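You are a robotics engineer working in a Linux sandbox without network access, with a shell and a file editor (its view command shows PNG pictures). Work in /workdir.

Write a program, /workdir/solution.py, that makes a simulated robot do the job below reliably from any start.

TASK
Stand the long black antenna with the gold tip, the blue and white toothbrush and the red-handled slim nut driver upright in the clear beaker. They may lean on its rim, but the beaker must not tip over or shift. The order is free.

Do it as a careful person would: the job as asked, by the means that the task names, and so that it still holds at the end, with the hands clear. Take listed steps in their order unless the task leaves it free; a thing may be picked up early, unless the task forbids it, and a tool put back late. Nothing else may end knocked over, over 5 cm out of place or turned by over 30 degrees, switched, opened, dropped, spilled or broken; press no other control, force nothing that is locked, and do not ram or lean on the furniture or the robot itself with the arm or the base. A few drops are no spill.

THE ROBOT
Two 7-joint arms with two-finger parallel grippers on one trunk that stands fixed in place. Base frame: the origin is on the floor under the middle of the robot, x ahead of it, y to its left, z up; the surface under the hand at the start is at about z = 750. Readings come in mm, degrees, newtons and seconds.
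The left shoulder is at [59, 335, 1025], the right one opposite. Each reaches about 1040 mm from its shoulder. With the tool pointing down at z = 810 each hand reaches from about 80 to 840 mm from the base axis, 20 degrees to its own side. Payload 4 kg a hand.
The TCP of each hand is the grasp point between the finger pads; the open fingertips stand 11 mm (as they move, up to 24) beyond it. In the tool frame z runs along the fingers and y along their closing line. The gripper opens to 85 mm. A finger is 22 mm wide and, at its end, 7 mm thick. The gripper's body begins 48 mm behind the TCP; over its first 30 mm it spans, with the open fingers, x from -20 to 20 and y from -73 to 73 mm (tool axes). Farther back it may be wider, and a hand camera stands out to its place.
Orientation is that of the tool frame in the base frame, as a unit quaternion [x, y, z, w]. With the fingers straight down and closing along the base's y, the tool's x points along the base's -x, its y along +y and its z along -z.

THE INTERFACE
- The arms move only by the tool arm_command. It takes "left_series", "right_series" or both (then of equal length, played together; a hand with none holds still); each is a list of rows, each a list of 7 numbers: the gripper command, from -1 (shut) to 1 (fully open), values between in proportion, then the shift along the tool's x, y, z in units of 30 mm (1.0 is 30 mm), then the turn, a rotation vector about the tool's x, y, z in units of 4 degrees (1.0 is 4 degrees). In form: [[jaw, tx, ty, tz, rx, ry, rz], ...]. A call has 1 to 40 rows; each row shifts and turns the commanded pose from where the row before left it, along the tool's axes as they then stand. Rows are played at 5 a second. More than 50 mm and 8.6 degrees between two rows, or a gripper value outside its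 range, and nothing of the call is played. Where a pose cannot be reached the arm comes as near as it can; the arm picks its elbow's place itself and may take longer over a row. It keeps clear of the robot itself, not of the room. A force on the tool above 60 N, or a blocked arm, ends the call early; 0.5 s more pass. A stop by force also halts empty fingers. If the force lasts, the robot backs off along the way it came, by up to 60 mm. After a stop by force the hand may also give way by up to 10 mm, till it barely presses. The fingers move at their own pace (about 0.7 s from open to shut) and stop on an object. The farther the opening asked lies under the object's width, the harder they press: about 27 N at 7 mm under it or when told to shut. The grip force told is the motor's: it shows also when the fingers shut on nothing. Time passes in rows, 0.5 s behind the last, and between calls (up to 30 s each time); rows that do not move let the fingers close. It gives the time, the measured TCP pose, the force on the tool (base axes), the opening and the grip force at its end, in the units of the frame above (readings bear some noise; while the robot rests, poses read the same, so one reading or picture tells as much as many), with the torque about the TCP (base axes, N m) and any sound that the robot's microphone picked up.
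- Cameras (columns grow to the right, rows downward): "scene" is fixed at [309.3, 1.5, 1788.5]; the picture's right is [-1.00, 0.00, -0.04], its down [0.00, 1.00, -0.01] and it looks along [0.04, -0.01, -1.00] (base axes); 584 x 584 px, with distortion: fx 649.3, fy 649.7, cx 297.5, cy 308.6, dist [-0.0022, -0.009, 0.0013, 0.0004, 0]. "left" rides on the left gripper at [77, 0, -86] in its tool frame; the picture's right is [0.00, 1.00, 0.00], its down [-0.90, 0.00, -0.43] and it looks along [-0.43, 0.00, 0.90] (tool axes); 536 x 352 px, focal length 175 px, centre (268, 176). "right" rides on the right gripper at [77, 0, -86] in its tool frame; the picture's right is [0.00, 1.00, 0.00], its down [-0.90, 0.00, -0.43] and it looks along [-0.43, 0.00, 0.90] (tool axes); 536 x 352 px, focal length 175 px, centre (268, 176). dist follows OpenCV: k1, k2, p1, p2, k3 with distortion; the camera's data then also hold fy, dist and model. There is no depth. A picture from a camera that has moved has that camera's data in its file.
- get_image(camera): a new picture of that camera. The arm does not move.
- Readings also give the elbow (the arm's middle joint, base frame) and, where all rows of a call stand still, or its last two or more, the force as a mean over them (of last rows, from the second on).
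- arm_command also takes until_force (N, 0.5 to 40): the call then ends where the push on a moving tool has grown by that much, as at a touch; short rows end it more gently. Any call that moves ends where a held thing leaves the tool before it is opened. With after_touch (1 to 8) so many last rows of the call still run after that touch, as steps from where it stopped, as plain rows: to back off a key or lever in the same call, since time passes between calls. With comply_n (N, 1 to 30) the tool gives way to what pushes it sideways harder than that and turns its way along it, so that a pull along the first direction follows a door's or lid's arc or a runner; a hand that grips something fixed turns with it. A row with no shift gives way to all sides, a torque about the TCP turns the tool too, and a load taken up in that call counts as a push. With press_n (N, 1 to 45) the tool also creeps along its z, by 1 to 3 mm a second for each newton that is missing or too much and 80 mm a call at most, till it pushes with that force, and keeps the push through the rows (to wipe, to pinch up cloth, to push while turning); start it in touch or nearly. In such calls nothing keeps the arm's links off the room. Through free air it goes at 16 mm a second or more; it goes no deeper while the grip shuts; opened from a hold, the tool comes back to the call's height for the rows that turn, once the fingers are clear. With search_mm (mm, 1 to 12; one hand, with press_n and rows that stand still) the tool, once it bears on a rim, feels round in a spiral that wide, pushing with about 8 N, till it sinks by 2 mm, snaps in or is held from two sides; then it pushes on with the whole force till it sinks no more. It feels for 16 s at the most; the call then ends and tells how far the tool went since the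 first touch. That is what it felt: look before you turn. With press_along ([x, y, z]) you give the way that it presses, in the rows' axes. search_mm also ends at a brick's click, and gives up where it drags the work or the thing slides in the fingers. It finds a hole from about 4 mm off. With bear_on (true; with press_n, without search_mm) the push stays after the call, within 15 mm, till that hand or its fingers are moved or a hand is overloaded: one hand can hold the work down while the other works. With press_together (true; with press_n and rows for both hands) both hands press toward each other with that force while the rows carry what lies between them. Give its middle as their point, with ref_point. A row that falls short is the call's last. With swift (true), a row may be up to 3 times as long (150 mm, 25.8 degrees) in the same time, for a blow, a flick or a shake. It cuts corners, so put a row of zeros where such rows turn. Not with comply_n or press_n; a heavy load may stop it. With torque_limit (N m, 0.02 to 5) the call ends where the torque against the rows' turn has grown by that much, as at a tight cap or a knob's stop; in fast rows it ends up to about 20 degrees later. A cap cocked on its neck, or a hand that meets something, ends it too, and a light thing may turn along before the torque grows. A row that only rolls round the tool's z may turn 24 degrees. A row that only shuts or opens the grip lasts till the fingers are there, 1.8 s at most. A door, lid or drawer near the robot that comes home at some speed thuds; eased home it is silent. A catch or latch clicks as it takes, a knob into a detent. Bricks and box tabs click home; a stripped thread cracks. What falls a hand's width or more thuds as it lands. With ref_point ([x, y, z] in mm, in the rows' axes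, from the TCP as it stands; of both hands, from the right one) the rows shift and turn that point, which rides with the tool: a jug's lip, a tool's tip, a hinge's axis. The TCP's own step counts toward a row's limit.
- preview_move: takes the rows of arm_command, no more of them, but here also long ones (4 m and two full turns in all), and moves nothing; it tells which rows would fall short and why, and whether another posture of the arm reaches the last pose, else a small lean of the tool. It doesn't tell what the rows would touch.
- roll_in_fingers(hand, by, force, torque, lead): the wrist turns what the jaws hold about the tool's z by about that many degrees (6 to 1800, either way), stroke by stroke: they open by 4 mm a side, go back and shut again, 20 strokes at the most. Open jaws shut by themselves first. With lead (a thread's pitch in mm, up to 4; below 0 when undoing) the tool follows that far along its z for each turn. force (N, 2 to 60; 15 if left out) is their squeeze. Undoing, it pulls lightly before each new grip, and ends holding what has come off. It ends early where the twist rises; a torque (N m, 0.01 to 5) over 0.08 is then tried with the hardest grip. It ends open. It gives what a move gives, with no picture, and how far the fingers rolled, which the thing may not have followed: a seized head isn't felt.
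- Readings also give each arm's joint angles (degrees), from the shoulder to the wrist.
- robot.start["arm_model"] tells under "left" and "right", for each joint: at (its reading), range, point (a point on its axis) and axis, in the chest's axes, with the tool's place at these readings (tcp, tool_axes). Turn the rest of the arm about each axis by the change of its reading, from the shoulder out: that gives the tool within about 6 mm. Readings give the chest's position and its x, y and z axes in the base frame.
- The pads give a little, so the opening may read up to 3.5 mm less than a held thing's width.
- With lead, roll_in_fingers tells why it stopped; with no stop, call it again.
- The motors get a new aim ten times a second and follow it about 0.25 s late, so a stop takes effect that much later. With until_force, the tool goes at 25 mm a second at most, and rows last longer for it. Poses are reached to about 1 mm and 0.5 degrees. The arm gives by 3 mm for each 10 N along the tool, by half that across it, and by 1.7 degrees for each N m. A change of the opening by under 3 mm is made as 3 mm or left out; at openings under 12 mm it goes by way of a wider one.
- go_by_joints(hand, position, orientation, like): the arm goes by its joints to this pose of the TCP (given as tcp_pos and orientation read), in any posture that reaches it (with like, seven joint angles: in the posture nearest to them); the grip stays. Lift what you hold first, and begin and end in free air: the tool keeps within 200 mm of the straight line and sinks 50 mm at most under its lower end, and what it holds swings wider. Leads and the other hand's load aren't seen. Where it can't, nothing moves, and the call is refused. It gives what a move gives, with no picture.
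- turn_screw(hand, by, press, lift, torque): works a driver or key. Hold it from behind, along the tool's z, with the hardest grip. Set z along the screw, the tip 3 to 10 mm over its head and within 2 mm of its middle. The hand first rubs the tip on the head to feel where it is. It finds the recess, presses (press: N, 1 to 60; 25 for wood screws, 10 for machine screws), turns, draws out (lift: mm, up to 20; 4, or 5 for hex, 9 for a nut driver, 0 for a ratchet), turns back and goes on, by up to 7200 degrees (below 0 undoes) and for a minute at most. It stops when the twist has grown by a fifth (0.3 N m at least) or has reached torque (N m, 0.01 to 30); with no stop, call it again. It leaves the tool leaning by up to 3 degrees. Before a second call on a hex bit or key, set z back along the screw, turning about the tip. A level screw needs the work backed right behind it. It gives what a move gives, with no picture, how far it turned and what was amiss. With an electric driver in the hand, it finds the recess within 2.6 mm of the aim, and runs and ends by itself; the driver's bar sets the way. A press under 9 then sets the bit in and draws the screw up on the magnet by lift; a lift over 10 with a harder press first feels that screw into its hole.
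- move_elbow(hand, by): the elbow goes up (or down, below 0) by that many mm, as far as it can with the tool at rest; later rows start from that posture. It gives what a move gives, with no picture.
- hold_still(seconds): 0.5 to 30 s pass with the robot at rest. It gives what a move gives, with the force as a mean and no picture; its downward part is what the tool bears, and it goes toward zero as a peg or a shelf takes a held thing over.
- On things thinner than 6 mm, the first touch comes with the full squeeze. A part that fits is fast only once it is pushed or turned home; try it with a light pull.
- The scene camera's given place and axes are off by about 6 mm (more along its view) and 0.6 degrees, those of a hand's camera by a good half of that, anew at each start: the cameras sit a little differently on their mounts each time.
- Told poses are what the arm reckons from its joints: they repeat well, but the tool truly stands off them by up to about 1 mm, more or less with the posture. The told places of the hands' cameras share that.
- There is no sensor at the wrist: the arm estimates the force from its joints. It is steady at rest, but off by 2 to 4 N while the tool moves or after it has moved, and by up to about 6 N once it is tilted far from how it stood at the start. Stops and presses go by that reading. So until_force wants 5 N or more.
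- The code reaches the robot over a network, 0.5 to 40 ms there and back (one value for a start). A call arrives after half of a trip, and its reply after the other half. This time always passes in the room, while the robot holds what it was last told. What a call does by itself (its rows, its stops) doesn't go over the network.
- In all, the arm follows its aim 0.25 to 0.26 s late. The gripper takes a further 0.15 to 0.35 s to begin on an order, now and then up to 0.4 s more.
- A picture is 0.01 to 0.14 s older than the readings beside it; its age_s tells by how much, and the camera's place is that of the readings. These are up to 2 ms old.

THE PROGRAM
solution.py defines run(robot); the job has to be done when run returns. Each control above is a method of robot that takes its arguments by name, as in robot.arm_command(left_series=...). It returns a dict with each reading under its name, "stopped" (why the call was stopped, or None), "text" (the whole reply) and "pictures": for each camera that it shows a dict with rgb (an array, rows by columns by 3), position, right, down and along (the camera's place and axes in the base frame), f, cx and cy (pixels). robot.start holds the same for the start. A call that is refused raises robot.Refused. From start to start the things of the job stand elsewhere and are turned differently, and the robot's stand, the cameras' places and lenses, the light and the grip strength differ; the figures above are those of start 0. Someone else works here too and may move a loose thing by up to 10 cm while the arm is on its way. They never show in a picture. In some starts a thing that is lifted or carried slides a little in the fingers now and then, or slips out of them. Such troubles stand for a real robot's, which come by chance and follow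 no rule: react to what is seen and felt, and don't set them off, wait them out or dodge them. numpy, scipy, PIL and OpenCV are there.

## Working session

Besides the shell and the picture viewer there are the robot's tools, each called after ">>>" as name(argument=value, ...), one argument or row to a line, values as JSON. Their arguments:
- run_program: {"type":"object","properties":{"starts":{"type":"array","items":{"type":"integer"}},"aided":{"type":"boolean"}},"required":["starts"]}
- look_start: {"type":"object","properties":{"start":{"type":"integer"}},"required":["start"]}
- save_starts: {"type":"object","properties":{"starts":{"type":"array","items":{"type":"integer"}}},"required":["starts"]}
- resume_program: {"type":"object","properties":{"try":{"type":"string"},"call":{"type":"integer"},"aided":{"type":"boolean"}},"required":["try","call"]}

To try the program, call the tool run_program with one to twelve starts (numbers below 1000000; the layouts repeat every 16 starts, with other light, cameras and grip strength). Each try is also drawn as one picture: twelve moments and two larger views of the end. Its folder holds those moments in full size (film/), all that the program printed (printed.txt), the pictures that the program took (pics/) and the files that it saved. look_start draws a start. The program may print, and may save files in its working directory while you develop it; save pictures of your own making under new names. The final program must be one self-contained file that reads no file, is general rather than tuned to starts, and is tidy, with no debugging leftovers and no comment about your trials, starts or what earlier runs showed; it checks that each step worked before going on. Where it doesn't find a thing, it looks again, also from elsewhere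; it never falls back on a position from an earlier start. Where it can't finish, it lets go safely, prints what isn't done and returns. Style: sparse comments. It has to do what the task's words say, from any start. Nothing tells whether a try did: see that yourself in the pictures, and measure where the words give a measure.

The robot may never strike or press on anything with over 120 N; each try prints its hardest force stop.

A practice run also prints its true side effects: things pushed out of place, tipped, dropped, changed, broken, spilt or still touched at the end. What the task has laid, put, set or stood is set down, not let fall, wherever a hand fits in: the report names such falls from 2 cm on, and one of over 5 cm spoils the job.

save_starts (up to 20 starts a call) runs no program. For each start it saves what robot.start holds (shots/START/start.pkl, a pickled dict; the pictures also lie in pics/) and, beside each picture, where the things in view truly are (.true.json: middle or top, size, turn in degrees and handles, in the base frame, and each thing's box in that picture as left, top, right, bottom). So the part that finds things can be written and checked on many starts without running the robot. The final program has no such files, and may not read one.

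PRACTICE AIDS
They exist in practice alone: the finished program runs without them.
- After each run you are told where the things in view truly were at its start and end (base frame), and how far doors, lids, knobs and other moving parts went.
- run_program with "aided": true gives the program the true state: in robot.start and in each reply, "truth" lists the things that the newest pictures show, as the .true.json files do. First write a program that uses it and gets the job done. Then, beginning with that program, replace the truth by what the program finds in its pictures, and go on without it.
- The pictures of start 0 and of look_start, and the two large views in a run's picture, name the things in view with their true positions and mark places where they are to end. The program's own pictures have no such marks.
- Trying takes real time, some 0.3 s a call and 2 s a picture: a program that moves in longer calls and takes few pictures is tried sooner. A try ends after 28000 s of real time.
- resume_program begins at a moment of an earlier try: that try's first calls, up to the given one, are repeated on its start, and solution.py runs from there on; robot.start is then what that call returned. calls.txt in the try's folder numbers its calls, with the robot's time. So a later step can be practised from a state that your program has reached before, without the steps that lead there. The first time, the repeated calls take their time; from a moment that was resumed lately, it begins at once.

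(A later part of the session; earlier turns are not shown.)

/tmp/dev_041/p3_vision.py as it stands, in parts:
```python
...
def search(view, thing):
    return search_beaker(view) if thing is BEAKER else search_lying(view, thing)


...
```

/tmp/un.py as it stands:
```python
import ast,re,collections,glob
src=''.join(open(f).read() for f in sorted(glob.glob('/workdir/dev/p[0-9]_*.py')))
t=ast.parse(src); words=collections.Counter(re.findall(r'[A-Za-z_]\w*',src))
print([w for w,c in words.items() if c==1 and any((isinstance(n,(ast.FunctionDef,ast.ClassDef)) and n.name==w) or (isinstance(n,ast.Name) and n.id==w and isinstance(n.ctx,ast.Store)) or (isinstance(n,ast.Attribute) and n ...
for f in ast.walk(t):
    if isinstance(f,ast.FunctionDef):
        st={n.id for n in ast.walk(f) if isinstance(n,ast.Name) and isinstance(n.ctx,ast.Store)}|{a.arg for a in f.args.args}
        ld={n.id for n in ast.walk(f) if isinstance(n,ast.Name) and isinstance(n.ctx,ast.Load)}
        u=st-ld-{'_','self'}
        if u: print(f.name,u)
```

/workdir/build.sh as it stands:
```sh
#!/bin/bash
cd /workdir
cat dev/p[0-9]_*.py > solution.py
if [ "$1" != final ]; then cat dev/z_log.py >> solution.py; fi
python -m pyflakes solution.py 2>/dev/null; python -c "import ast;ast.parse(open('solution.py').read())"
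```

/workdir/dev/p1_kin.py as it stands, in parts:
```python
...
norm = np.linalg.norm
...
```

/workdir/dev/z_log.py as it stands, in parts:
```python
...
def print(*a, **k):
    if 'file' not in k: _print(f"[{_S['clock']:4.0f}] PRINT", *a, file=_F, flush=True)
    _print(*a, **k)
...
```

View /workdir/runs/054_start435/film.png

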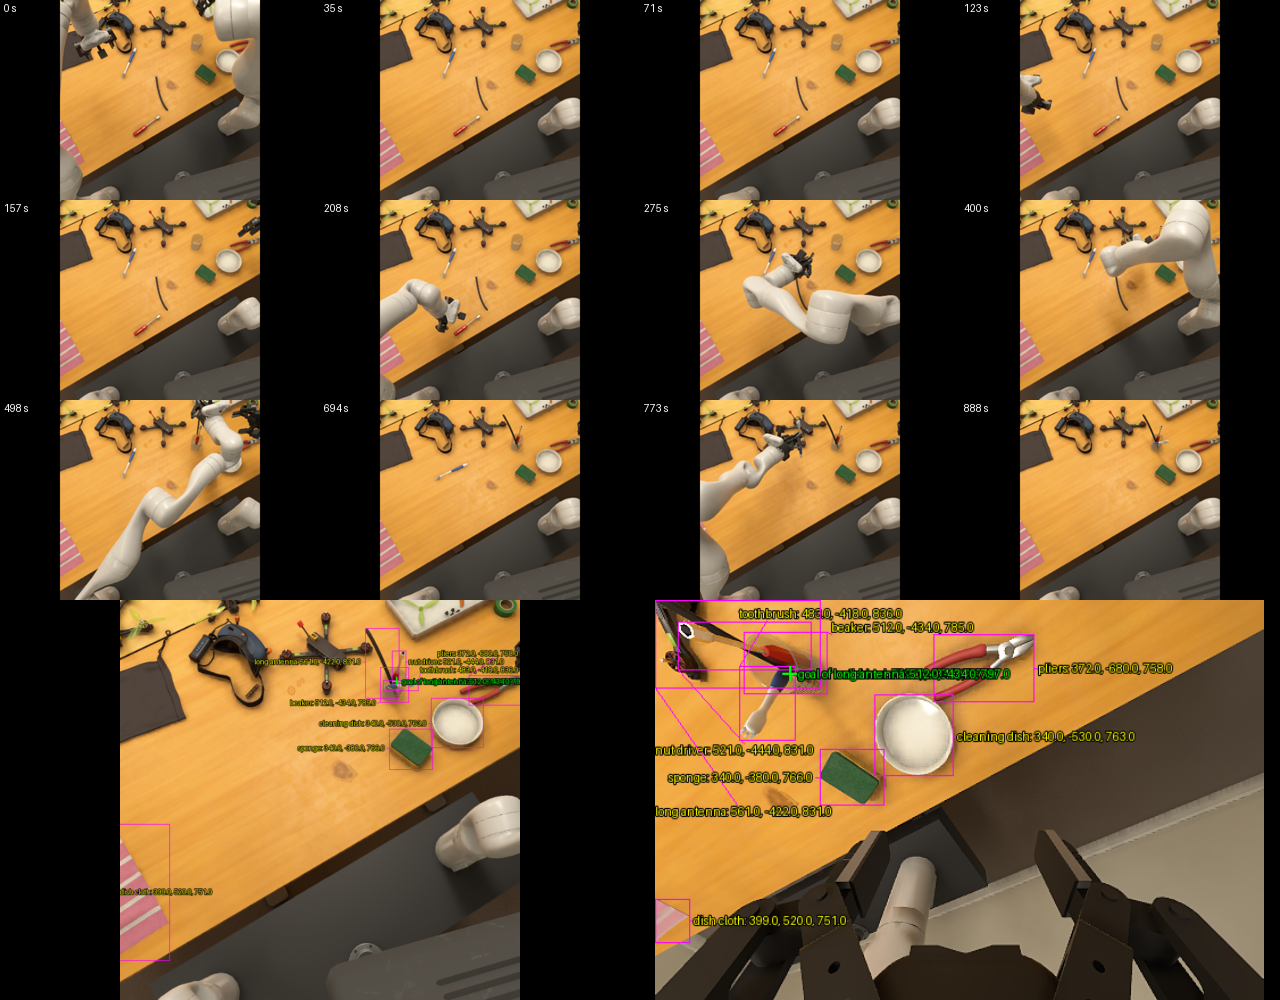

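```bash
cd /workdir && awk '/^\[ 156\]/,/^\[ 362\]/' runs/054_start424/log.txt | sed -E 's/ \([0-9.]+s (#[0-9]+)\)/ \1/' | cut -c1-190; sed -n 80,92p runs/054_start424/calls.txt; cat dev/show.py; awk '/^\[ 607\]/,/^\[ 694\]/' runs/054_start424/log.txt | cut -c1-200 | head -20
```

```text
[ 156] fit_beaker check_beaker [ 664.4 -174.7] q0.56 #72
[ 156] fit_standing nut driver global=True q0.04 mid[ 655.5 -200.5  822.6] foot[-17.5  15.    6.9] lean32.6@-79  #72
[ 156] presence nut driver False 0.04 q0.04 #72
[ 156] check_contents  lost=['nut driver'] #72
[ 156] check_beaker beaker [ 664.8 -174.3]  #72
[ 181] recognise nut driver [675.2 110.1 758.7] yaw68 q0.64 e0.49  #85
[ 191] fit_resting nut driver q0.65 flat0.58 ends[[647.0, 38.0, 760.0], [704.0, 183.0, 763.0]]  #88
[ 191] arrange {'nut driver': -70, 'antenna': 15, 'toothbrush': 160} #88
[ 191] plan nut driver (1.2, 'left', 104, 0, -1) #88
[ 221] recognise nut driver [676.8 109.4 758.7] yaw68 q0.58 e0.37  #94
[ 226] recognise nut driver [676.6 110.3 758.7] yaw68 q0.46 e0.29  #96
[ 229] recognise nut driver [675.3 108.9 758.7] yaw69 q0.33 e0.11  #98
[ 233] pick nut driver True w5.6 F39.8 z24.1 #100
[ 236] insertion near=False 0.5 foot[  4.7 -12.9   6.3] lean2.0@-70 #102
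[ 248]   STOP 107 go_by_joints stopped (left hand): the held thing left the tool; the commanded pose is no | None
[ 248] SLIP nut driver mid [576.  84. 950.] axis [ 0.4 -0.1  0.9]
[ 248] PRINT Setback: the nut driver is not in the fingers
[ 295] fit_beaker check_beaker [ 661.8 -189.2] q0.60 #134
[ 295] fit_standing nut driver global=True q0.02 mid[ 645.  -191.5  830.6] foot[-8.9 13.7  4.6] lean13.2@-116  #134
[ 295] presence nut driver False 0.02 q0.02 #134
[ 295] check_contents  lost=['nut driver'] #134
[ 295] check_beaker beaker [ 661.8 -189.2]  #134
[ 324] recognise nut driver [676.  -70.9 758.7] yaw-71 q0.62 e0.59  #149
[ 331] fit_resting nut driver q0.62 flat0.62 ends[[651.0, 3.0, 757.0], [701.0, -144.0, 759.0]]  #153
[ 331] arrange {'nut driver': -70, 'antenna': 15, 'toothbrush': 160} #153
[ 331] plan nut driver (1.1, 'right', 118, 0, -1) #153
[ 350] recognise nut driver [675.7 -71.9 758.7] yaw-71 q0.58 e0.36  #157
[ 355] recognise nut driver [675.9 -71.5 758.7] yaw-72 q0.43 e0.29  #159
[ 357] recognise nut driver [676.5 -72.3 758.7] yaw-74 q0.30 e0.28  #161
[ 361] pick nut driver True w5.6 F39.7 z24.1 #163
[ 365] insertion near=False 0.4 foot[  4.7 -12.9   6.3] lean2.0@-70 #165
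[ 369]   STOP 167 go_by_joints stopped (right hand): the held thing left the tool; the commanded pose is n | None
[ 369] SLIP nut driver mid [561.  66. 913.] axis [ 0.1 -1.   0. ]
[ 369] PRINT Setback: the nut driver is not in the fingers
[ 401] fit_beaker check_beaker [ 662.8 -188. ] q0.56 #184
[ 401] fit_standing nut driver global=True q0.03 mid[ 665.8 -218.9  820.4] foot[12.5 14.6  7.2] lean36.0@-101  #184
[ 401] presence nut driver False 0.03 q0.03 #184
[ 401] check_contents  lost=['nut driver'] #184
[ 401] check_beaker beaker [ 662.3 -188.6]  #184
[ 425] recognise nut driver [553.4 -57.1 758.7] yaw-53 q0.55 e0.38  #197
[ 435] fit_resting nut driver q0.57 flat0.54 ends[[506.0, 6.0, 756.0], [600.0, -119.0, 760.0]]  #201
[ 435] arrange {'nut driver': -70, 'antenna': 15, 'toothbrush': 160} #201
[ 435] plan nut driver (1.1, 'right', 104, 0, -1) #201
[ 457] recognise nut driver [551.8 -57.6 758.7] yaw-53 q0.60 e0.36  #206
[ 462] recognise nut driver [552.3 -57.6 758.7] yaw-54 q0.47 e0.28  #208
[ 464] recognise nut driver [552.6 -57.5 758.7] yaw-55 q0.34 e0.29  #210
[ 469] pick nut driver True w5.6 F39.2 z24.0 #212
[ 472]   STOP 214 arm_command stopped in row 6 (right hand): the held thing left the tool; the commanded  | None
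[ 472] SLIP nut driver mid [552. -57. 854.] axis [ 0.6 -0.8  0. ]
[ 472] PRINT Setback: the nut driver is not in the fingers
[ 497] fit_beaker check_beaker [ 660.8 -189.4] q0.51 #228
[ 497] fit_standing nut driver global=True q0.02 mid[ 680.8 -187.3  831.3] foot[12.1 -0.2  3.7] lean5.4@15  #228
[ 497] presence nut driver False 0.02 q0.02 #228
[ 497] check_contents  lost=['nut driver'] #228
[ 497] check_beaker beaker [ 661.5 -189. ]  #228
[ 521] recognise nut driver [564.5 -71.8 758.7] yaw-54 q0.59 e0.51  #241
[ 531] fit_resting nut driver q0.60 flat0.57 ends[[518.0, -8.0, 756.0], [610.0, -134.0, 760.0]]  #245
[ 531] arrange {'nut driver': -70, 'antenna': 15, 'toothbrush': 160} #245
[ 531] plan nut driver (2.1, 'right', 104, 0, -1) #245
[ 553] recognise nut driver [563.3 -72.2 758.7] yaw-54 q0.60 e0.33  #250
[ 558] recognise nut driver [563.8 -72.  758.7] yaw-55 q0.48 e0.31  #252
[ 560] recognise nut driver [564.  -72.7 758.7] yaw-54 q0.36 e0.17  #254
[ 565] pick nut driver True w5.6 F39.6 z24.1 #256
[ 568] insertion near=False 0.4 foot[  4.7 -12.9   6.3] lean2.0@-70 #258
[ 591] fit_beaker check_hold [ 659.5 -189.3] q0.59 #269
[ 591] fit_held nut driver wide=False q0.40 0.39 ev2.6 d[-1.   0.   1.5] r[ 0.  -1.4  0.1] mid[591.8 -95.4 933.2] foot[592.7 -96.6 855.2] lean1.1@125  #269
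[ 591] check_hold True beaker [ 661.5 -189. ] w5.6  #269
[ 591] insertion near=True 0.2 foot[  4.7 -12.9   6.3] lean2.0@-70 #269
[ 594] fit_beaker check_hold [ 659.7 -189. ] q0.55 #271
[ 594] fit_held nut driver wide=False q0.46 0.39 ev2.9 d[-0.3  0.   1.8] r[ 0.  -3.1  0.1] mid[ 666.3 -202.6  918.2] foot[ 668.6 -205.7  840.3] lean2.8@126  #271
[ 594] check_hold True beaker [ 661.5 -189. ] w5.6  #271
[ 600] fit_beaker check_hold [ 659.9 -188.6] q0.49 #274
[ 600] fit_held nut driver wide=False q0.43 0.41 ev2.3 d[-0.1  0.   1.8] r[ 0.  -1.5  0. ] mid[ 665.4 -201.6  876.7] foot[ 666.3 -202.6  798.7] lean1.0@133  #274
[ 600] check_hold True beaker [ 661.5 -189. ] w5.6  #274
[ 606]   STOP 277 arm_command stopped in row 7 (right hand): the force on the tool changed by as much as  | None
[ 607] lower True foot[  4.8 -12.7   4.9] lean1.9@-75 want foot[  4.7 -12.9   6.3] lean2.0@-70 F[1.3, 0.4, -0.2] #278
[ 611] BARRED right [105] [[-18.0, 50.0, 416.0, 246.0, 27.0, -55.0], [142.0, 160.0, 224.0, 179.0, 504.0, 431.0]]
[ 611] BARRED right [75] [[-18.0, 50.0, 416.0, 246.0, 27.0, -25.0], [142.0, 160.0, 224.0, 179.0, 504.0, 461.0]]
[ 693] fit_beaker check_beaker [ 661.5 -191.1] q0.56 #313
[ 693] fit_standing nut driver global=True q0.28 mid[ 664.9 -203.5  831.2] foot[  2.7 -11.6   3.2] lean1.5@-70  #313
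[ 693] presence nut driver True 0.53 q0.28 #313
[ 693] check_contents 
      IN nut driver foot[  2.7 -11.6   3.2] lean1.5@-70 mid[ 664.9 -203.5  831.2]  lost=[] #313
[ 693] check_beaker beaker [ 661.5 -190. ]  #313
[ 693] arrange {'nut driver': -70, 'antenna': 15, 'toothbrush': 160} #313
[ 693] plan antenna (2.9, 'left', 115, 0, -1) #313
[ 722] recognise antenna [733.4 334.2 754.5] yaw97 q0.78 e0.65  #325
[ 722] crowding antenna 0.000 #325
[ 727] recognise antenna [732.9 334.4 754.5] yaw97 q0.66 e0.48  #327
[ 730] recognise antenna [732.6 334.2 754.5] yaw97 q0.58 e0.36  #329
[ 734] pick antenna True w7.3 F41.7 z24.3 #331
[ 737] insertion near=False 2.6 foot[11.6  6.7  6.6] lean9.2@30 #333
[ 762] fit_beaker check_hold [ 662.3 -188.7] q0.61 #345
[ 762] fit_standing nut driver global=True q0.43 mid[ 663.7 -206.7  829. ] foot[22.1 -0.1  5.4] lean19.4@-140  #345
[ 762] fit_held antenna wide=False q0.47 0.24 ev6.1 d[1.4 0.2 2.1] r[15.7  0.2  0.8] mid[645.  -52.9 960.4] foot[640.1 -55.  857.5] lean2.1@20  #345
[ 762] fit_held antenna wide=True q0.47 0.24 ev6.1 d[1.4 0.2 2.1] r[15.7  0.2  0.8] mid[645.  -52.9 960.4] foot[640.1 -55.  857.5] lean2.1@20  #345
[ 762] check_hold True beaker [ 661.5 -190. ] w7.3  #345
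[ 762] insertion near=True 2.6 foot[11.6  6.7  6.6] lean9.2@30 #345
[ 766] fit_beaker check_hold [ 662.1 -188.5] q0.62 #347
[ 766] fit_standing nut driver global=True q0.43 mid[ 663.8 -206.3  828.9] foot[22.4  0.3  5.4] lean19.5@-140  #347
[ 766] fit_held antenna wide=False q0.35 0.19 ev4.8 d[ 3.3 -0.  -1.7] r[-8.8  0.   0.3] mid[ 679.7 -181.8  947.2] foot[ 674.7 -183.9  844.4] lean2.1@24  #347
[ 766] check_hold True beaker [ 661.5 -190. ] w7.3  #347
[ 774] fit_beaker check_hold [ 662.3 -188.5] q0.62 #350
[ 774] fit_standing nut driver global=True q0.42 mid[ 666.2 -199.1  830.4] foot[22.9 -2.7  4.8] lean14.3@-161  #350
[ 774] fit_held antenna wide=False q0.34 0.33 ev4.9 d[-0.4 -0.   0.1] r[-1.4  0.2 -0.1] mid[ 677.9 -180.3  901.5] foot[ 674.3 -182.1  798.6] lean1.3@24  #350
[ 774] check_hold True beaker [ 661.5 -190. ] w7.3  #350
[ 782] lower True foot[11.6  6.9  5.7] lean9.1@29 want foot[11.6  6.7  6.6] lean9.2@30 F[0.3, -2.9, 4.0] #353
[ 819] fit_beaker check_beaker [ 662.3 -189.2] q0.52 #371
[ 819] fit_standing nut driver global=True q0.22 mid[ 662.5 -200.3  831.3] foot[  5.2 -18.1   3.8] lean6.5@122  #371
[ 819] presence nut driver True 0.47 q0.22 #371
[ 819] fit_standing antenna global=True q0.35 mid[ 688.5 -173.5  855.3] foot[14.1  7.2  3.5] lean7.7@37  #371
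[ 819] presence antenna True 0.61 q0.36 #371
[ 819] check_contents 
      IN nut driver foot[  5.2 -18.1   3.8] lean6.5@122 mid[ 662.5 -200.3  831.3] 
      IN antenna foot[13.2  7.6  3.5] lean7.8@33 mid[ 688.4 -173.6  855.3]  lost=[] #371
[ 819] check_beaker beaker [ 661.9 -189.6]  #371
[ 819] arrange {'nut driver': -50, 'antenna': 35, 'toothbrush': -180} #371
[ 819] plan toothbrush (3.0, 'left', 125, 0, -1) #371
[ 843] recognise toothbrush [ 516.1 -112.7  754.5] yaw158 q0.68 e0.61  #377
[ 843] crowding toothbrush 0.000 #377
[ 847] recognise toothbrush [ 516.2 -113.2  754.5] yaw158 q0.69 e0.61  #379
[ 850] recognise toothbrush [ 516.9 -114.   754.5] yaw158 q0.69 e0.66  #381
[ 854] pick toothbrush True w9.9 F42.2 z24.3 #383
[ 858] insertion near=False 2.5 foot[-3.2  0.   6.8] lean15.2@180 #385
[ 860]   STOP 386 go_by_joints stopped (left hand): the held thing left the tool; the commanded pose is no | None
[ 860] SLIP toothbrush mid [501. -62. 882.] axis [-1.   0.1 -0.1]
[ 860] PRINT Setback: the toothbrush is not in the fingers
[ 903] fit_beaker check_beaker [ 661.4 -190.4] q0.55 #407
[ 903] fit_standing nut driver global=True q0.25 mid[ 667.6 -201.2  831.3] foot[  7.5 -15.6   3.4] lean3.4@110  #407
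[ 903] presence nut driver True 0.50 q0.25 #407
[ 903] fit_standing antenna global=True q0.44 mid[ 689.2 -174.3  855.3] foot[14.7  6.7  3.5] lean7.8@36  #407
[ 903] presence antenna True 0.69 q0.44 #407
[ 903] fit_standing toothbrush global=True q0.09 mid[ 661.  -223.8  832.8] foot[-15.4  18.4   4.8] lean34.8@-74  #407
[ 903] presence toothbrush False 0.12 q0.09 #407
[ 903] check_contents 
      IN nut driver foot[  7.5 -15.6   3.4] lean3.4@110 mid[ 667.6 -201.2  831.3] 
      IN antenna foot[14.7  6.7  3.5] lean7.8@36 mid[ 689.2 -174.3  855.3]  lost=['toothbrush'] #407
[ 903] check_beaker beaker [ 661.6 -190. ]  #407
[ 938] recognise toothbrush [460.8 -59.4 754.5] yaw164 q0.71 e0.68  #421
[ 946] fit_resting toothbrush q0.72 flat0.69 ends[[551.0, -85.0, 755.0], [369.0, -32.0, 757.0]]  #424
[ 946] arrange {'nut driver': -70, 'antenna': 15, 'toothbrush': 160} #424
[ 946] plan toothbrush (4.3, 'right', 125, 0, -1) #424
[ 965] recognise toothbrush [460.1 -58.6 754.5] yaw164 q0.72 e0.67  #430
[ 970] recognise toothbrush [460.5 -59.  754.5] yaw164 q0.71 e0.65  #432
[ 972] recognise toothbrush [461.1 -59.3 754.5] yaw164 q0.71 e0.63  #434
[ 976] pick toothbrush True w9.9 F41.9 z24.2 #436
[ 980] insertion near=False 3.7 foot[-3.   1.1  6.8] lean15.2@160 #438
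[ 986]   STOP 440 go_by_joints stopped (right hand): the held thing left the tool; the commanded pose is n | None
[ 986] SLIP toothbrush mid [ 474. -118.  899.] axis [-0.3  0.9  0.1]
[ 986] PRINT Setback: the toothbrush is not in the fingers
[1026] fit_beaker check_beaker [ 660.6 -191.3] q0.53 #461
[1026] fit_standing nut driver global=True q0.26 mid[ 663.6 -198.   831.3] foot[  7.8 -15.4   3.9] lean7.1@123  #461
[1026] presence nut driver True 0.51 q0.26 #461
[1026] fit_standing antenna global=True q0.45 mid[ 689.1 -173.2  855.1] foot[12.7  9.6  3.5] lean8.7@27  #461
[1026] presence antenna True 0.70 q0.45 #461
[1026] fit_standing toothbrush global=True q0.10 mid[ 661.  -193.5  847.1] foot[  5.2 -18.7   3.6] lean10.1@109  #461
[1026] presence toothbrush False 0.10 q0.10 #461
[1026] check_contents 
      IN nut driver foot[  7.8 -15.4   3.9] lean7.1@123 mid[ 663.6 -198.   831.3] 
      IN antenna foot[12.7  9.6  3.5] lean8.7@27 mid[ 689.1 -173.2  855.1]  lost=['toothbrush'] #461
[1026] check_beaker beaker [ 661.1 -190.6]  #461
[1060] recognise toothbrush [477.1 -46.9 754.5] yaw121 q0.71 e0.71  #475
[1069] fit_resting toothbrush q0.72 flat0.65 ends[[526.0, -128.0, 754.0], [429.0, 36.0, 756.0]]  #479
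[1069] arrange {'nut driver': -70, 'antenna': 15, 'toothbrush': 160} #479
[1069] plan toothbrush (4.0, 'right', 125, 0, -1) #479
[1080] recognise toothbrush [477.5 -46.7 754.5] yaw121 q0.71 e0.65  #484
[1085] recognise toothbrush [477.4 -47.2 754.5] yaw121 q0.72 e0.67  #486
[1088] recognise toothbrush [477.5 -47.8 754.5] yaw121 q0.73 e0.60  #488
[1092] pick toothbrush True w9.9 F41.6 z24.2 #490
[1095] insertion near=False 2.7 foot[-3.   1.1  6.8] lean15.2@160 #492
[1119] fit_beaker check_hold [ 660.6 -189.2] q0.60 #505
[1119] fit_standing nut driver global=True q0.33 mid[ 667.3 -200.4  831.3] foot[  6.7 -14.9   3.5] lean3.7@95  #505
[1119] fit_standing antenna global=True q0.29 mid[ 683.2 -173.4  855. ] foot[5.8 8.7 3.6] lean9.3@28  #505
[1119] fit_held toothbrush wide=False q0.24 0.15 ev1.6 d[-0.3  0.   2.5] r[ 0.  -0.7  0. ] mid[ 544.8 -283.7  946.8] foot[ 565.4 -289.8  854.3] lean13.1@164  #505
[1119] check_hold True beaker [ 661.1 -190.6] w9.6  #505
[1119] insertion near=True 2.6 foot[-3.   1.1  6.8] lean15.2@160 #505
[1124] fit_beaker check_hold [ 660.7 -188.8] q0.58 #507
[1124] fit_standing nut driver global=True q0.32 mid[ 667.7 -202.   831.1] foot[  6.5 -13.2   3.2] lean1.3@88  #507
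[1124] fit_standing antenna global=True q0.25 mid[ 681.4 -170.8  855.3] foot[12.3  6.3  3.5] lean8.3@65  #507
[1124] fit_held toothbrush wide=False q0.12 0.08 ev0.3 d[-3.9 -0.  -2.1] r[ 0.  -1.4  0. ] mid[ 622.4 -173.6  927.8] foot[ 643.7 -178.6  835.3] lean13.3@167  #507
[1124] fit_held toothbrush wide=True q0.22 0.08 ev0.9 d[-11.4  -0.   -8.1] r[  0.  -55.8   0. ] mid[ 638.7 -147.6  935.6] foot[694.4 -86.9 888.4] lean60.2@-133  #507
[1124] check_hold False beaker [ 661.1 -190.6] w9.6  #507
[1124] lower False foot[-21.2   8.   88.7] lean12.9@161 want foot[-3.   1.1  6.8] lean15.2@160 F[-1.8, -0.4, -0.3] #507
[1161] fit_beaker check_beaker [ 661.5 -193.4] q0.57 #526
[1161] fit_standing nut driver global=True q0.31 mid[ 665.3 -206.   831.1] foot[  3.6 -14.5   3.1] lean0.5@58  #526
[1161] presence nut driver True 0.56 q0.31 #526
[1161] fit_standing antenna global=True q0.41 mid[ 689.1 -176.2  855.1] foot[13.3  7.2  3.5] lean8.5@32  #526
[1161] presence antenna True 0.66 q0.41 #526
[1161] check_contents 
      IN nut driver foot[  3.6 -14.5   3.1] lean0.5@58 mid[ 665.3 -206.   831.1] 
      IN antenna foot[13.3  7.2  3.5] lean8.5@32 mid[ 689.1 -176.2  855.1]  lost=[] #526
[1161] check_beaker beaker [ 661.3 -192. ]  #526
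[1161] insertion near=False 2.8 foot[-4.9  1.8  6.8] lean13.7@160 #526
[1208] fit_beaker check_hold [ 661.2 -188.9] q0.52 #546
[1208] fit_standing nut driver global=True q0.38 mid[ 668. -205.  831.] foot[  6.5 -13.3   3. ] lean0.3@68  #546
[1208] fit_standing antenna global=True q0.41 mid[ 636.1 -168.2  840.7] foot[27.8  2.9  5. ] lean32.8@158  #546
[1208] fit_held toothbrush wide=False q0.33 0.17 ev2.6 d[-5.5  0.   0.1] r[ 0.1 -2.2  0. ] mid[ 562.2 -288.4  944.8] foot[ 575.  -289.4  850.7] lean7.7@176  #546
[1208] check_hold True beaker [ 661.3 -192. ] w8.9  #546
[1208] insertion near=True 2.3 foot[-4.9  1.8  6.8] lean13.7@160 #546
[1213] fit_beaker check_hold [ 661.4 -189. ] q0.51 #548
[1213] fit_standing nut driver global=True q0.32 mid[ 669.8 -204.8  831. ] foot[  8.4 -13.2   3. ] lean0.4@75  #548
[1213] fit_standing antenna global=True q0.43 mid[ 636.5 -168.1  841.1] foot[28.   4.1  4.9] lean32.3@159  #548
[1213] has_moved antenna MOVED #548
[1213] check_hold False beaker [ 661.3 -192. ] w8.9  #548
[1213] lower False foot[-14.9   6.3  90.4] lean6.8@160 want foot[-4.9  1.8  6.8] lean13.7@160 F[0.1, 1.0, 0.0] #548
[1249] fit_beaker check_beaker [ 660.1 -190.9] q0.57 #565
[1249] fit_standing nut driver global=True q0.24 mid[ 664.6 -201.7  831.2] foot[  4.5 -13.4   3.3] lean2.4@101  #565
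[1249] presence nut driver True 0.49 q0.24 #565
[1249] fit_standing antenna global=True q0.45 mid[ 688.5 -174.4  855.2] foot[13.4  8.8  3.5] lean8.3@30  #565
[1249] presence antenna True 0.70 q0.45 #565
[1249] check_contents 
      IN nut driver foot[  1.6 -12.8   3.3] lean2.6@23 mid[ 665.6 -202.9  831.2] 
      IN antenna foot[13.4  8.8  3.5] lean8.3@30 mid[ 688.5 -174.4  855.2]  lost=[] #565
[1249] check_beaker beaker [ 660.7 -191.5]  #565
[1249] insertion near=False 2.6 foot[-6.9  2.5  6.7] lean12.6@160 #565
[1283]   STOP 579 go_by_joints stopped (right hand): the held thing left the tool; the commanded pose is n | None
[1283] SLIP toothbrush mid [ 439. -127.  933.] axis [ 0.3 -0.9  0.5]
[1283] PRINT Setback: the toothbrush is not in the fingers
[1318] fit_beaker check_beaker [ 661.3 -191.1] q0.58 #600
[1318] fit_standing nut driver global=True q0.25 mid[ 666.7 -202.   831.1] foot[  4.8 -11.5   3.1] lean0.9@42  #600
[1318] presence nut driver True 0.50 q0.25 #600
[1318] fit_standing antenna global=True q0.47 mid[ 690.1 -173.9  855.1] foot[14.2  9.   3.5] lean8.7@30  #600
[1318] presence antenna True 0.72 q0.47 #600
[1318] fit_standing toothbrush global=True q0.10 mid[ 666.1 -198.5  847.8] foot[ 13.3 -12.3   3.3] lean5.8@148  #600
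[1318] presence toothbrush False 0.10 q0.10 #600
[1318] check_contents 
      IN nut driver foot[  4.8 -11.5   3.1] lean0.9@42 mid[ 666.7 -202.   831.1] 
      IN antenna foot[14.2  9.   3.5] lean8.7@30 mid[ 690.1 -173.9  855.1]  lost=['toothbrush'] #600
[1318] check_beaker beaker [ 661.  -191.3]  #600
[1349] recognise toothbrush [ 471.8 -302.6  757.4] yaw-61 q0.73 e0.73  #614
[1359] fit_resting toothbrush q0.64 flat0.58 ends[[426.0, -219.0, 758.0], [521.0, -383.0, 758.0]]  #618
[1359] arrange {'nut driver': -70, 'antenna': 15, 'toothbrush': 160} #618
[1359] plan toothbrush (3.2, 'right', 125, 0, 1) #618
[1372] recognise toothbrush [ 471.  -302.3  757.4] yaw-61 q0.74 e0.71  #623
[1376] recognise toothbrush [ 471.5 -303.4  757.4] yaw-61 q0.67 e0.60  #625
[1379] recognise toothbrush [ 471.6 -303.4  757.4] yaw-61 q0.65 e0.57  #627
[1383] pick toothbrush True w7.3 F41.2 z24.2 #629
[1387] insertion near=False 2.6 foot[-6.8  2.5  6.8] lean14.1@160 #631
[1408] fit_beaker check_hold [ 662.2 -189.9] q0.59 #641
[1408] fit_standing nut driver global=True q0.34 mid[ 667.3 -205.1  831.3] foot[  8.  -10.4   3.3] lean2.8@-116  #641
[1408] fit_standing antenna global=True q0.33 mid[ 692.4 -173.8  855.4] foot[19.9  7.7  3.5] lean7.5@43  #641
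[1408] fit_held toothbrush wide=False q0.28 0.17 ev2.2 d[ 0.6 -1.5  0. ] r[-0.  -0.1  0.4] mid[ 587.1 -304.5  950.8] foot[ 598.4 -309.1  856.6] lean7.4@158  #641
[1408] check_hold True beaker [ 661.  -191.3] w7.3  #641
[1408] insertion near=True 2.6 foot[-6.8  2.5  6.8] lean14.1@160 #641
[1413] fit_beaker check_hold [ 660.6 -189.3] q0.56 #643
[1413] fit_standing nut driver global=True q0.33 mid[ 666.8 -204.8  831.2] foot[  7.4 -10.5   3.3] lean2.5@-117  #643
[1413] fit_standing antenna global=True q0.34 mid[ 625.7 -178.1  840.1] foot[22.2  6.   5. ] lean33.4@172  #643
[1413] fit_held toothbrush wide=False q0.12 0.11 ev0.3 d[-1.4  0.9 -0. ] r[ 0.  -0.  -0.2] mid[ 632.7 -179.8  932.8] foot[ 643.2 -183.2  838.5] lean6.7@162  #643
[1413] fit_held toothbrush wide=True q0.20 0.11 ev1.1 d[  0.7 -17.1   0.1] r[  0.   -0.4 -61.4] mid[ 633.6 -171.5  950.3] foot[667.4 -95.  905.2] lean61.7@-114  #643
[1413] check_hold False beaker [ 661.  -191.3] w7.3  #643
[1413] lower False foot[-18.4   7.   89.8] lean6.7@160 want foot[-6.8  2.5  6.8] lean14.1@160 F[-2.0, 1.3, -2.1] #643
[1447] fit_beaker check_beaker [ 660.4 -191.7] q0.59 #658
[1447] fit_standing nut driver global=True q0.30 mid[ 665.2 -203.9  831. ] foot[  4.3 -12.9   3. ] lean0.4@71  #658
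[1447] presence nut driver True 0.55 q0.30 #658
[1447] fit_standing antenna global=True q0.32 mid[ 688.8 -174.9  855.1] foot[13.6  7.6  3.5] lean8.6@32  #658
[1447] presence antenna True 0.57 q0.32 #658
[1447] check_contents 
      IN nut driver foot[  4.3 -12.9   3. ] lean0.4@70 mid[ 665.2 -203.9  831. ] 
      IN antenna foot[13.6  7.6  3.5] lean8.6@32 mid[ 688.8 -174.9  855.1]  lost=[] #658
[1447] check_beaker beaker [ 660.7 -191.5]  #658
[1447] insertion near=False 3.0 foot[-4.2  2.9  6.9] lean15.6@145 #658
[1483] fit_beaker check_hold [ 661.8 -189.5] q0.50 #671
[1483] fit_standing nut driver global=True q0.37 mid[ 667.9 -204.9  831.1] foot[  6.9 -14.1   3.1] lean0.5@67  #671
[1483] fit_standing antenna global=True q0.41 mid[ 633.2 -165.6  842.7] foot[22.6  6.5  4.8] lean30.5@158  #671
[1483] fit_held toothbrush wide=False q0.32 0.25 ev2.5 d[-4.9 -0.5  0. ] r[ 0. -0. -1.] mid[ 561.2 -280.4  944.7] foot[ 572.7 -286.5  850.6] lean7.9@152  #671
[1483] check_hold True beaker [ 660.7 -191.5] w6.9  #671
[1483] insertion near=True 2.1 foot[-4.2  2.9  6.9] lean15.6@145 #671
[1488] fit_beaker check_hold [ 661.6 -189.4] q0.49 #673
[1488] fit_standing nut driver global=True q0.38 mid[ 668.5 -204.9  831. ] foot[  7.6 -13.9   3. ] lean0.4@68  #673
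[1488] fit_standing antenna global=True q0.40 mid[ 634.7 -166.2  839.4] foot[28.3  2.1  5. ] lean34.1@156  #673
[1488] fit_held toothbrush wide=False q0.22 0.21 ev1.3 d[-1.7  0.6 -0. ] r[-0.   0.   0.4] mid[ 635.7 -173.2  933. ] foot[ 645.7 -180.7  838.8] lean7.6@143  #673
[1488] check_hold True beaker [ 660.7 -191.5] w6.9  #673
[1494] fit_beaker check_hold [ 661.6 -189.7] q0.49 #675
[1494] fit_standing nut driver global=True q0.27 mid[ 666.7 -203.   831.3] foot[ 13.6 -10.6   3.7] lean5.7@-174  #675
[1494] fit_standing antenna global=True q0.22 mid[ 625.9 -165.1  843.3] foot[15.2 10.   4.8] lean29.8@162  #675
[1494] fit_held toothbrush wide=False q0.17 0.16 ev0.8 d[-2.4  0.  -0. ] r[-0. -0. -0.] mid[ 640.5 -178.3  890.6] foot[ 651.3 -186.1  796.5] lean8.0@144  #675
[1494] check_hold True beaker [ 660.7 -191.5] w6.9  #675
[1502]   STOP 678 arm_command stopped in row 8 (right hand): the force on the tool changed by as much as  | None
[1503] lower True foot[-4.1  4.   5.5] lean15.5@146 want foot[-4.2  2.9  6.9] lean15.6@145 F[-1.0, 1.0, 0.3] #679
[1545] fit_beaker check_beaker [ 662.6 -190.6] q0.50 #700
[1545] fit_standing nut driver global=True q0.20 mid[ 669.9 -214.4  823.8] foot[-0.2 15.6  6.7] lean30.7@-78  #700
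[1545] presence nut driver True 0.46 q0.21 #700
[1545] fit_standing antenna global=True q0.39 mid[ 691.1 -173.5  855.4] foot[16.8  9.8  3.5] lean7.3@32  #700
[1545] presence antenna True 0.64 q0.39 #700
[1545] fit_standing toothbrush global=True q0.33 mid[ 635.8 -170.1  843.6] foot[0.4 3.2 4.1] lean19.5@146  #700
[1545] presence toothbrush True 0.58 q0.33 #700
[1545] check_contents 
      IN nut driver foot[  6.2 -12.5   3.3] lean2.3@106 mid[ 667.  -200.6  831.2] 
      IN antenna foot[16.8  9.8  3.5] lean7.3@32 mid[ 691.1 -173.5  855.4] 
      IN toothbrush foot[0.4 3.2 4.1] lean19.5@146 mid[ 635.8 -170.1  843.6]  lost=[] #700
[1545] check_beaker beaker [ 661.7 -191.1]  #700
[1562] PRINT All three stand in the beaker.
[1562] end calls 703 cpu 331
80 169.2 s get_image
81 174.7 s go_by_joints
82 176.7 s go_by_joints
83 178.7 s go_by_joints
84 180.7 s go_by_joints
85 180.7 s get_image
86 186.7 s go_by_joints
87 190.7 s go_by_joints
88 190.7 s get_image
89 207.0 s arm_command
90 211.1 s go_by_joints
91 214.5 s go_by_joints
92 217.9 s go_by_joints
exec(open('/workdir/dev/lib.py').read())
TH={t.name:t for t in ITEMS+(BEAKER,)}
def recs(run): return pickle.load(open(glob.glob(f'/workdir/runs/{run}/rec.pkl')[0],'rb'))
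def mkview(v):
    n,pic,P,vis=v; V=View(pic,np.zeros((0,4))); V.pose=P; V.visible=np.unpackbits(vis)[:V.wood.size].reshape(V.wood.shape)>0; return V
if __name__=='__main__':
    R=recs(sys.argv[1]); ims=[]
    if len(sys.argv)==2: print([(i,r[0],r[1]) for i,r in enumerate(R)]); sys.exit()
    half=int(os.environ.get('H',130)); k=float(os.environ.get('K',2))
    for i in sys.argv[2:]:
        tag,n,views,things=R[int(i)]
        for v in views:
            V=mkview(v); th=[(TH[nm].edges,T) for nm,T in things]
            c=TH[things[0][0]].middle(things[0][1]) if things else V.pose[:3,3]+200*V.pose[:3,2]
            im=draw(V,[] if os.environ.get('RAW') else th,k,half,c,True); cv2.putText(im,f'{i} {tag} #{v[0]}',(4,14),0,.5,(255,255,0),1); ims.append(im)
    sheet(ims,int(os.environ.get('N',min(len(ims),4 if len(ims)>6 or len(ims)==4 else 3))))
[ 607] lower True foot[  4.8 -12.7   4.9] lean1.9@-75 want foot[  4.7 -12.9   6.3] lean2.0@-70 F[1.3, 0.4, -0.2] (0.9s #278)
[ 611] BARRED right [105] [[-18.0, 50.0, 416.0, 246.0, 27.0, -55.0], [142.0, 160.0, 224.0, 179.0, 504.0, 431.0]]
[ 611] BARRED right [75] [[-18.0, 50.0, 416.0, 246.0, 27.0, -25.0], [142.0, 160.0, 224.0, 179.0, 504.0, 461.0]]
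[ 693] fit_beaker check_beaker [ 661.5 -191.1] q0.56 (0.1s #313)
[ 693] fit_standing nut driver global=True q0.28 mid[ 664.9 -203.5  831.2] foot[  2.7 -11.6   3.2] lean1.5@-70  (0.7s #313)
[ 693] presence nut driver True 0.53 q0.28 (1.9s #313)
[ 693] check_contents 
      IN nut driver foot[  2.7 -11.6   3.2] lean1.5@-70 mid[ 664.9 -203.5  831.2]  lost=[] (2.9s #313)
[ 693] check_beaker beaker [ 661.5 -190. ]  (27.6s #313)
[ 693] arrange {'nut driver': -70, 'antenna': 15, 'toothbrush': 160} (3.3s #313)
[ 693] plan antenna (2.9, 'left', 115, 0, -1) (1.2s #313)
[ 722] recognise antenna [733.4 334.2 754.5] yaw97 q0.78 e0.65  (0.0s #325)
[ 722] crowding antenna 0.000 (0.0s #325)
[ 727] recognise antenna [732.9 334.4 754.5] yaw97 q0.66 e0.48  (0.0s #327)
[ 730] recognise antenna [732.6 334.2 754.5] yaw97 q0.58 e0.36  (0.0s #329)
[ 734] pick antenna True w7.3 F41.7 z24.3 (0.4s #331)
[ 737] insertion near=False 2.6 foot[11.6  6.7  6.6] lean9.2@30 (0.3s #333)
[ 762] fit_beaker check_hold [ 662.3 -188.7] q0.61 (0.0s #345)
[ 762] fit_standing nut driver global=True q0.43 mid[ 663.7 -206.7  829. ] foot[22.1 -0.1  5.4] lean19.4@-140  (0.5s #345)
[ 762] fit_held antenna wide=False q0.47 0.24 ev6.1 d[1.4 0.2 2.1] r[15.7  0.2  0.8] mid[645.  -52.9 960.4] foot[640.1 -55.  857.5] lean2.1@20  (0.1s #345)
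```

```bash
cd /workdir && cat dev/p2_models.py
```

```text
# ---------------------------------------------------------------- the things' shapes

RED, BLUE, DARK, PALE, GLASS = range(5)
RIM_Z, FLOOR_Z = 70.0, 3.0
RIM_INNER, RIM_OUTER, FLOOR_RADIUS = 31.3, 34.0, 27.0
Marks = namedtuple("Marks", "rating evenness presence held")


def outline(colour, centres, tangents, radii, sides, weight=1.0, depth=None):
    """Edge elements: centre, tangent, side (0 at an end), two radii, colour, weight, depth of the colour."""
    centres = np.atleast_2d(centres)
    n = len(centres)
    radii = np.broadcast_to(radii, (n, 2))
    depth = radii.min(1) if depth is None else np.full(n, depth)
    return np.vstack([np.column_stack([centres, np.broadcast_to(unit(tangents), (n, 3)), np.full(n, side), radii,
                                       np.full(n, colour), np.full(n, weight), depth]) for side in sides])


class Item:
    """A long thing. Its frame starts at the end that goes down; x runs along it, z is up while it lies."""

    def __init__(self, name, colour, rest, profile, bands, holds, tilts, clear, lean,
                 flattened=False, curved=False, flat_foot=False):
        self.name, self.colour, self.rest = name, colour, rest
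        self.flattened, self.curved, self.flat_foot = flattened, curved, flat_foot
        self.holds, self.best_hold, self.tilts, self.clear = holds, holds[0], tilts, clear
        self.lean, self.profile = rad(lean), np.array(profile, float)
        self.length = self.profile[-1, 0]
        parts = []
        for band_colour, a, b, weight, ends in bands:
            s = np.linspace(a + 4, b - 4, max(2, int((b - a) / 7)))
            parts.append(outline(band_colour, self.centre(s), self.tangent(s), self.radii(s), (1, -1), weight))
            for s, way, kind in ((a, -1, ends[0]), (b, 1, ends[1])):
                r = self.radii(s - way * 5).min() if kind == "o" else 0.0
                if kind != "-":
                    parts.append(outline(band_colour, self.centre(s - way * r), way * self.tangent(s),
                                         (r, self.radii(s).min() - r if kind == "|" else 0), (0,), 2.5 * weight, 9))
        self.edges = np.vstack(parts)
        first = self.radii(5).min()
        s = np.linspace(0.8 * first, self.length - 4, int(self.length / 6))
        self.spheres = np.column_stack([self.centre(s), self.radii(s).max(-1)])

    def centre(self, s):
        s = np.asarray(s, float)
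        return np.stack([s] + [np.interp(s, self.profile[:, 0], self.profile[:, k]) for k in (1, 2)], -1)

    def tangent(self, s):
        s = np.clip(s, 10, self.length - 10)
        return unit((self.centre(s + 10) - self.centre(s - 10)) * (1, 1, 0))

    def section(self, s):
        return pose(frame(UP, self.tangent(s)), self.centre(s))

    def radii(self, s):
        return np.stack([np.interp(s, self.profile[:, 0], self.profile[:, k]) for k in (3, 4)], -1)

    def width(self, s):
        return 2 * self.radii(s)[0]

    def lying(self, x, y, yaw, flipped=0):
        R = turn(UP, yaw) @ turn(EX, np.pi * flipped)
        return pose(R, np.stack(np.broadcast_arrays(x, y, TABLE + self.rest), -1) - R[..., 0] * self.length / 2)

    def on_edge(self, T, side):
        return shifted(T @ pose(turn(EX, side * np.pi / 2), 0 * UP), (self.profile[:, 3].max() - self.rest) * UP)

    def middle(self, T):
        return place(T, self.centre([self.length / 2]))[..., 0, :]

    def propped(self, T, by=9):
        return place(T, self.spheres[:, :3])[:, 2].max() > TABLE + self.rest + by

    def apart(self, A, B):
        return norm(place(A, self.spheres[:, :3]) - place(B, self.spheres[:, :3]), axis=1).max()


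# Profiles: place along the thing, offsets of its middle, half width, half height.
# Bands: colour, from, to, weight, and whether each end is round, a flat border or not drawn.
DRIVER = Item("nut driver", RED, 8.7,
              [(0, 0, 0, 7.5, 7), (4, 0, 0, 9.5, 9), (64, 0, 0, 9.5, 9), (75, 0, 0, 5.5, 5.5), (76, 0, 0, 3, 3),
               (135, 0, 0, 3, 3), (139, 0, 0, 5.7, 5.7), (156, 0, 0, 5.7, 5.7)],
              [(RED, 0, 75, 1, "o|"), (PALE, 76, 135, 0.4, "--"), (PALE, 137, 156, 0.4, "-o")],
              holds=(118, 104), tilts=(0, 12, 24), clear=Marks(0.45, 0.2, 0.26, 0.3), lean=2, flat_foot=True)
ANTENNA = Item("antenna", DARK, 4.5,
               [(s, y, 0, 4.5, 4.5) for s, y in ((0, 0), (44, -0.4), (77, -0.2), (110, 2.2), (132, 5.1), (154, 9.2),
                                                 (176, 15.8), (191, 22), (206, 30.5))],
               [(DARK, 12, 206, 1, "|o")],
               holds=(115, 103), tilts=(0,), clear=Marks(0.5, 0.3, 0.42, 0.45), lean=9, curved=True)
BRUSH = Item("toothbrush", BLUE, 4.5,
             [(0, 0, 0, 5, 3.5), (8, 0, 0, 6.5, 4.3), (40, 0, 0, 7.4, 4.5), (75, 0, 0, 7, 4.3), (95, 0, 0, 5.3, 3.6),
              (125, 0, 0, 4, 3), (152, 0, 0, 3.6, 2.6), (160, 0, 0, 5, 2.6), (163, 0, 5, 6, 7), (190, 0, 5, 5.5, 7)],
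             [(PALE, 0, 23, 0.5, "o-"), (BLUE, 23, 95, 1, "||"), (PALE, 95, 158, 0.5, "--"),
              (PALE, 163, 190, 0.3, "-o")],
             holds=(125, 108), tilts=(0,), clear=Marks(0.36, 0.12, 0.22, 0.26), lean=17, flattened=True)
ITEMS = (DRIVER, ANTENNA, BRUSH)


class Beaker:
    name, clear = "beaker", Marks(0.35, 0.03, None, None)

    def __init__(self):
        ring, floor = heading(rad(np.arange(0, 360, 7.5))), heading(rad(np.arange(0, 360, 12)))
        self.edges = np.vstack([
            outline(GLASS, ring * 32.7 + UP * (RIM_Z - 0.7), np.cross(UP, ring), 1.3, (1, -1), 0.7),
            outline(GLASS, floor * FLOOR_RADIUS + UP * FLOOR_Z, np.cross(floor, UP), 0.0, (1,), 1, 20)])

    def middle(self, T):
        return T[..., :3, 3] + 45 * UP


def fingertip_edges():
    corners = np.array([(8.2, 51, 6), (8.2, 51, 9.8), (8.2, 43, 9.8), (-11, 43, 9.8), (-11, 43, -22)])
    parts = []
    for side in (1, -1):
        line = corners * (1, side, 1)
        for a, b, n in zip(line, line[1:], (2, 4, 7, 8)):
            parts.append(outline(DARK, np.linspace(a, b, n + 2)[1:-1], b - a, 0.0, (-side,), 1, 5))
    return np.vstack(parts)


BEAKER, FINGERTIP_EDGES = Beaker(), fingertip_edges()
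```

```bash
cd /workdir && cat > /tmp/st.py <<'E'
import glob,re,numpy as np
rows=[];nsl=0;n=0;D=[]
for f in sorted(glob.glob('runs/0*_start*/log.txt')):
    if int(f[5:8])<25: continue
    L=open(f).read().split('\n'); b=None; slip=None; n+=1
    for l in L:
        m=re.search(r'SLIP (.*) mid \[(.*?)\] axis \[(.*?)\]',l)
        if m: slip=(m[1],np.array(m[2].split(),float),np.array(m[3].split(),float)); nsl+=1; new=True
        m=re.search(r'(check|find)_beaker beaker \[(.*?)\]',l)
        if m:
            p=np.array(m[2].split(),float)
            if b is not None and np.linalg.norm(p-b)>3.5: print(f[5:17],l[:7],'shift',round(np.linalg.norm(p-b)), slip and new and (slip[0],round(np.linalg.norm(slip[1][:2]-b)),slip[1][2],slip[2][2]))
            b=p; new=False
        m=re.search(r'fit_resting (.*?) q([\d.]+) .*ends\[\[(.*?)\], \[(.*?)\]\]',l)
        if m and slip and m[1]==slip[0] and float(m[2])>.35:
            e=[np.array(x.split(','),float) for x in (m[3],m[4])]
            D.append((slip[0],slip[1][2]-750,slip[2][2],np.linalg.norm((e[0]+e[1])[:2]/2-slip[1][:2]),np.linalg.norm(slip[1][:2]-b))); slip=None
print(n,nsl,len(D))
for nm in ('nut driver','antenna','toothbrush'):
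  for lo,hi in ((0,120),(120,160),(160,400)):
    d=np.array([x[1:] for x in D if x[0]==nm and lo<=x[1]<hi])
    if len(d): print(nm,lo,hi,len(d),'travel pct',np.percentile(d[:,2],[50,80,100]).round(),'dist to beaker',np.percentile(d[:,3],[0,20,50]).round())
E
python /tmp/st.py
```

```text
025_start317 [ 809]  shift 4 ('antenna', 272, np.float64(953.0), np.float64(0.9))
025_start320 [1051]  shift 4 ('nut driver', 151, np.float64(875.0), np.float64(0.0))
030_start209 [ 405]  shift 8 ('antenna', 218, np.float64(945.0), np.float64(0.9))
030_start209 [ 978]  shift 4 None
035_start351 [ 324]  shift 14 None
039_start367 [ 310]  shift 28 None
039_start367 [ 722]  shift 20 ('antenna', 385, np.float64(1030.0), np.float64(-0.5))
054_start424 [ 295]  shift 15 ('nut driver', 273, np.float64(950.0), np.float64(0.9))
104 109 106
nut driver 0 120 28 travel pct [ 17.  47. 109.] dist to beaker [ 86. 145. 273.]
nut driver 120 160 4 travel pct [118. 129. 130.] dist to beaker [155. 186. 267.]
nut driver 160 400 9 travel pct [184. 197. 233.] dist to beaker [128. 181. 215.]
antenna 0 120 5 travel pct [27. 29. 32.] dist to beaker [200. 296. 321.]
antenna 120 160 4 travel pct [20. 30. 36.] dist to beaker [204. 218. 281.]
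antenna 160 400 6 travel pct [103. 103. 124.] dist to beaker [ 97. 139. 222.]
toothbrush 0 120 23 travel pct [ 10.  37. 125.] dist to beaker [124. 150. 236.]
toothbrush 120 160 12 travel pct [ 29.  71. 172.] dist to beaker [201. 245. 265.]
toothbrush 160 400 15 travel pct [177. 210. 234.] dist to beaker [145. 192. 233.]
```

```bash
cd /workdir && ./build.sh final && python /tmp/un.py; awk 'length>120' solution.py | wc -l; grep -nE "open\(|pickle|truth|log\.txt" solution.py; wc -l solution.py; cp solution.py /tmp/final_055.py
```

```text
['numpy', 'run']
0
1883 solution.py
```

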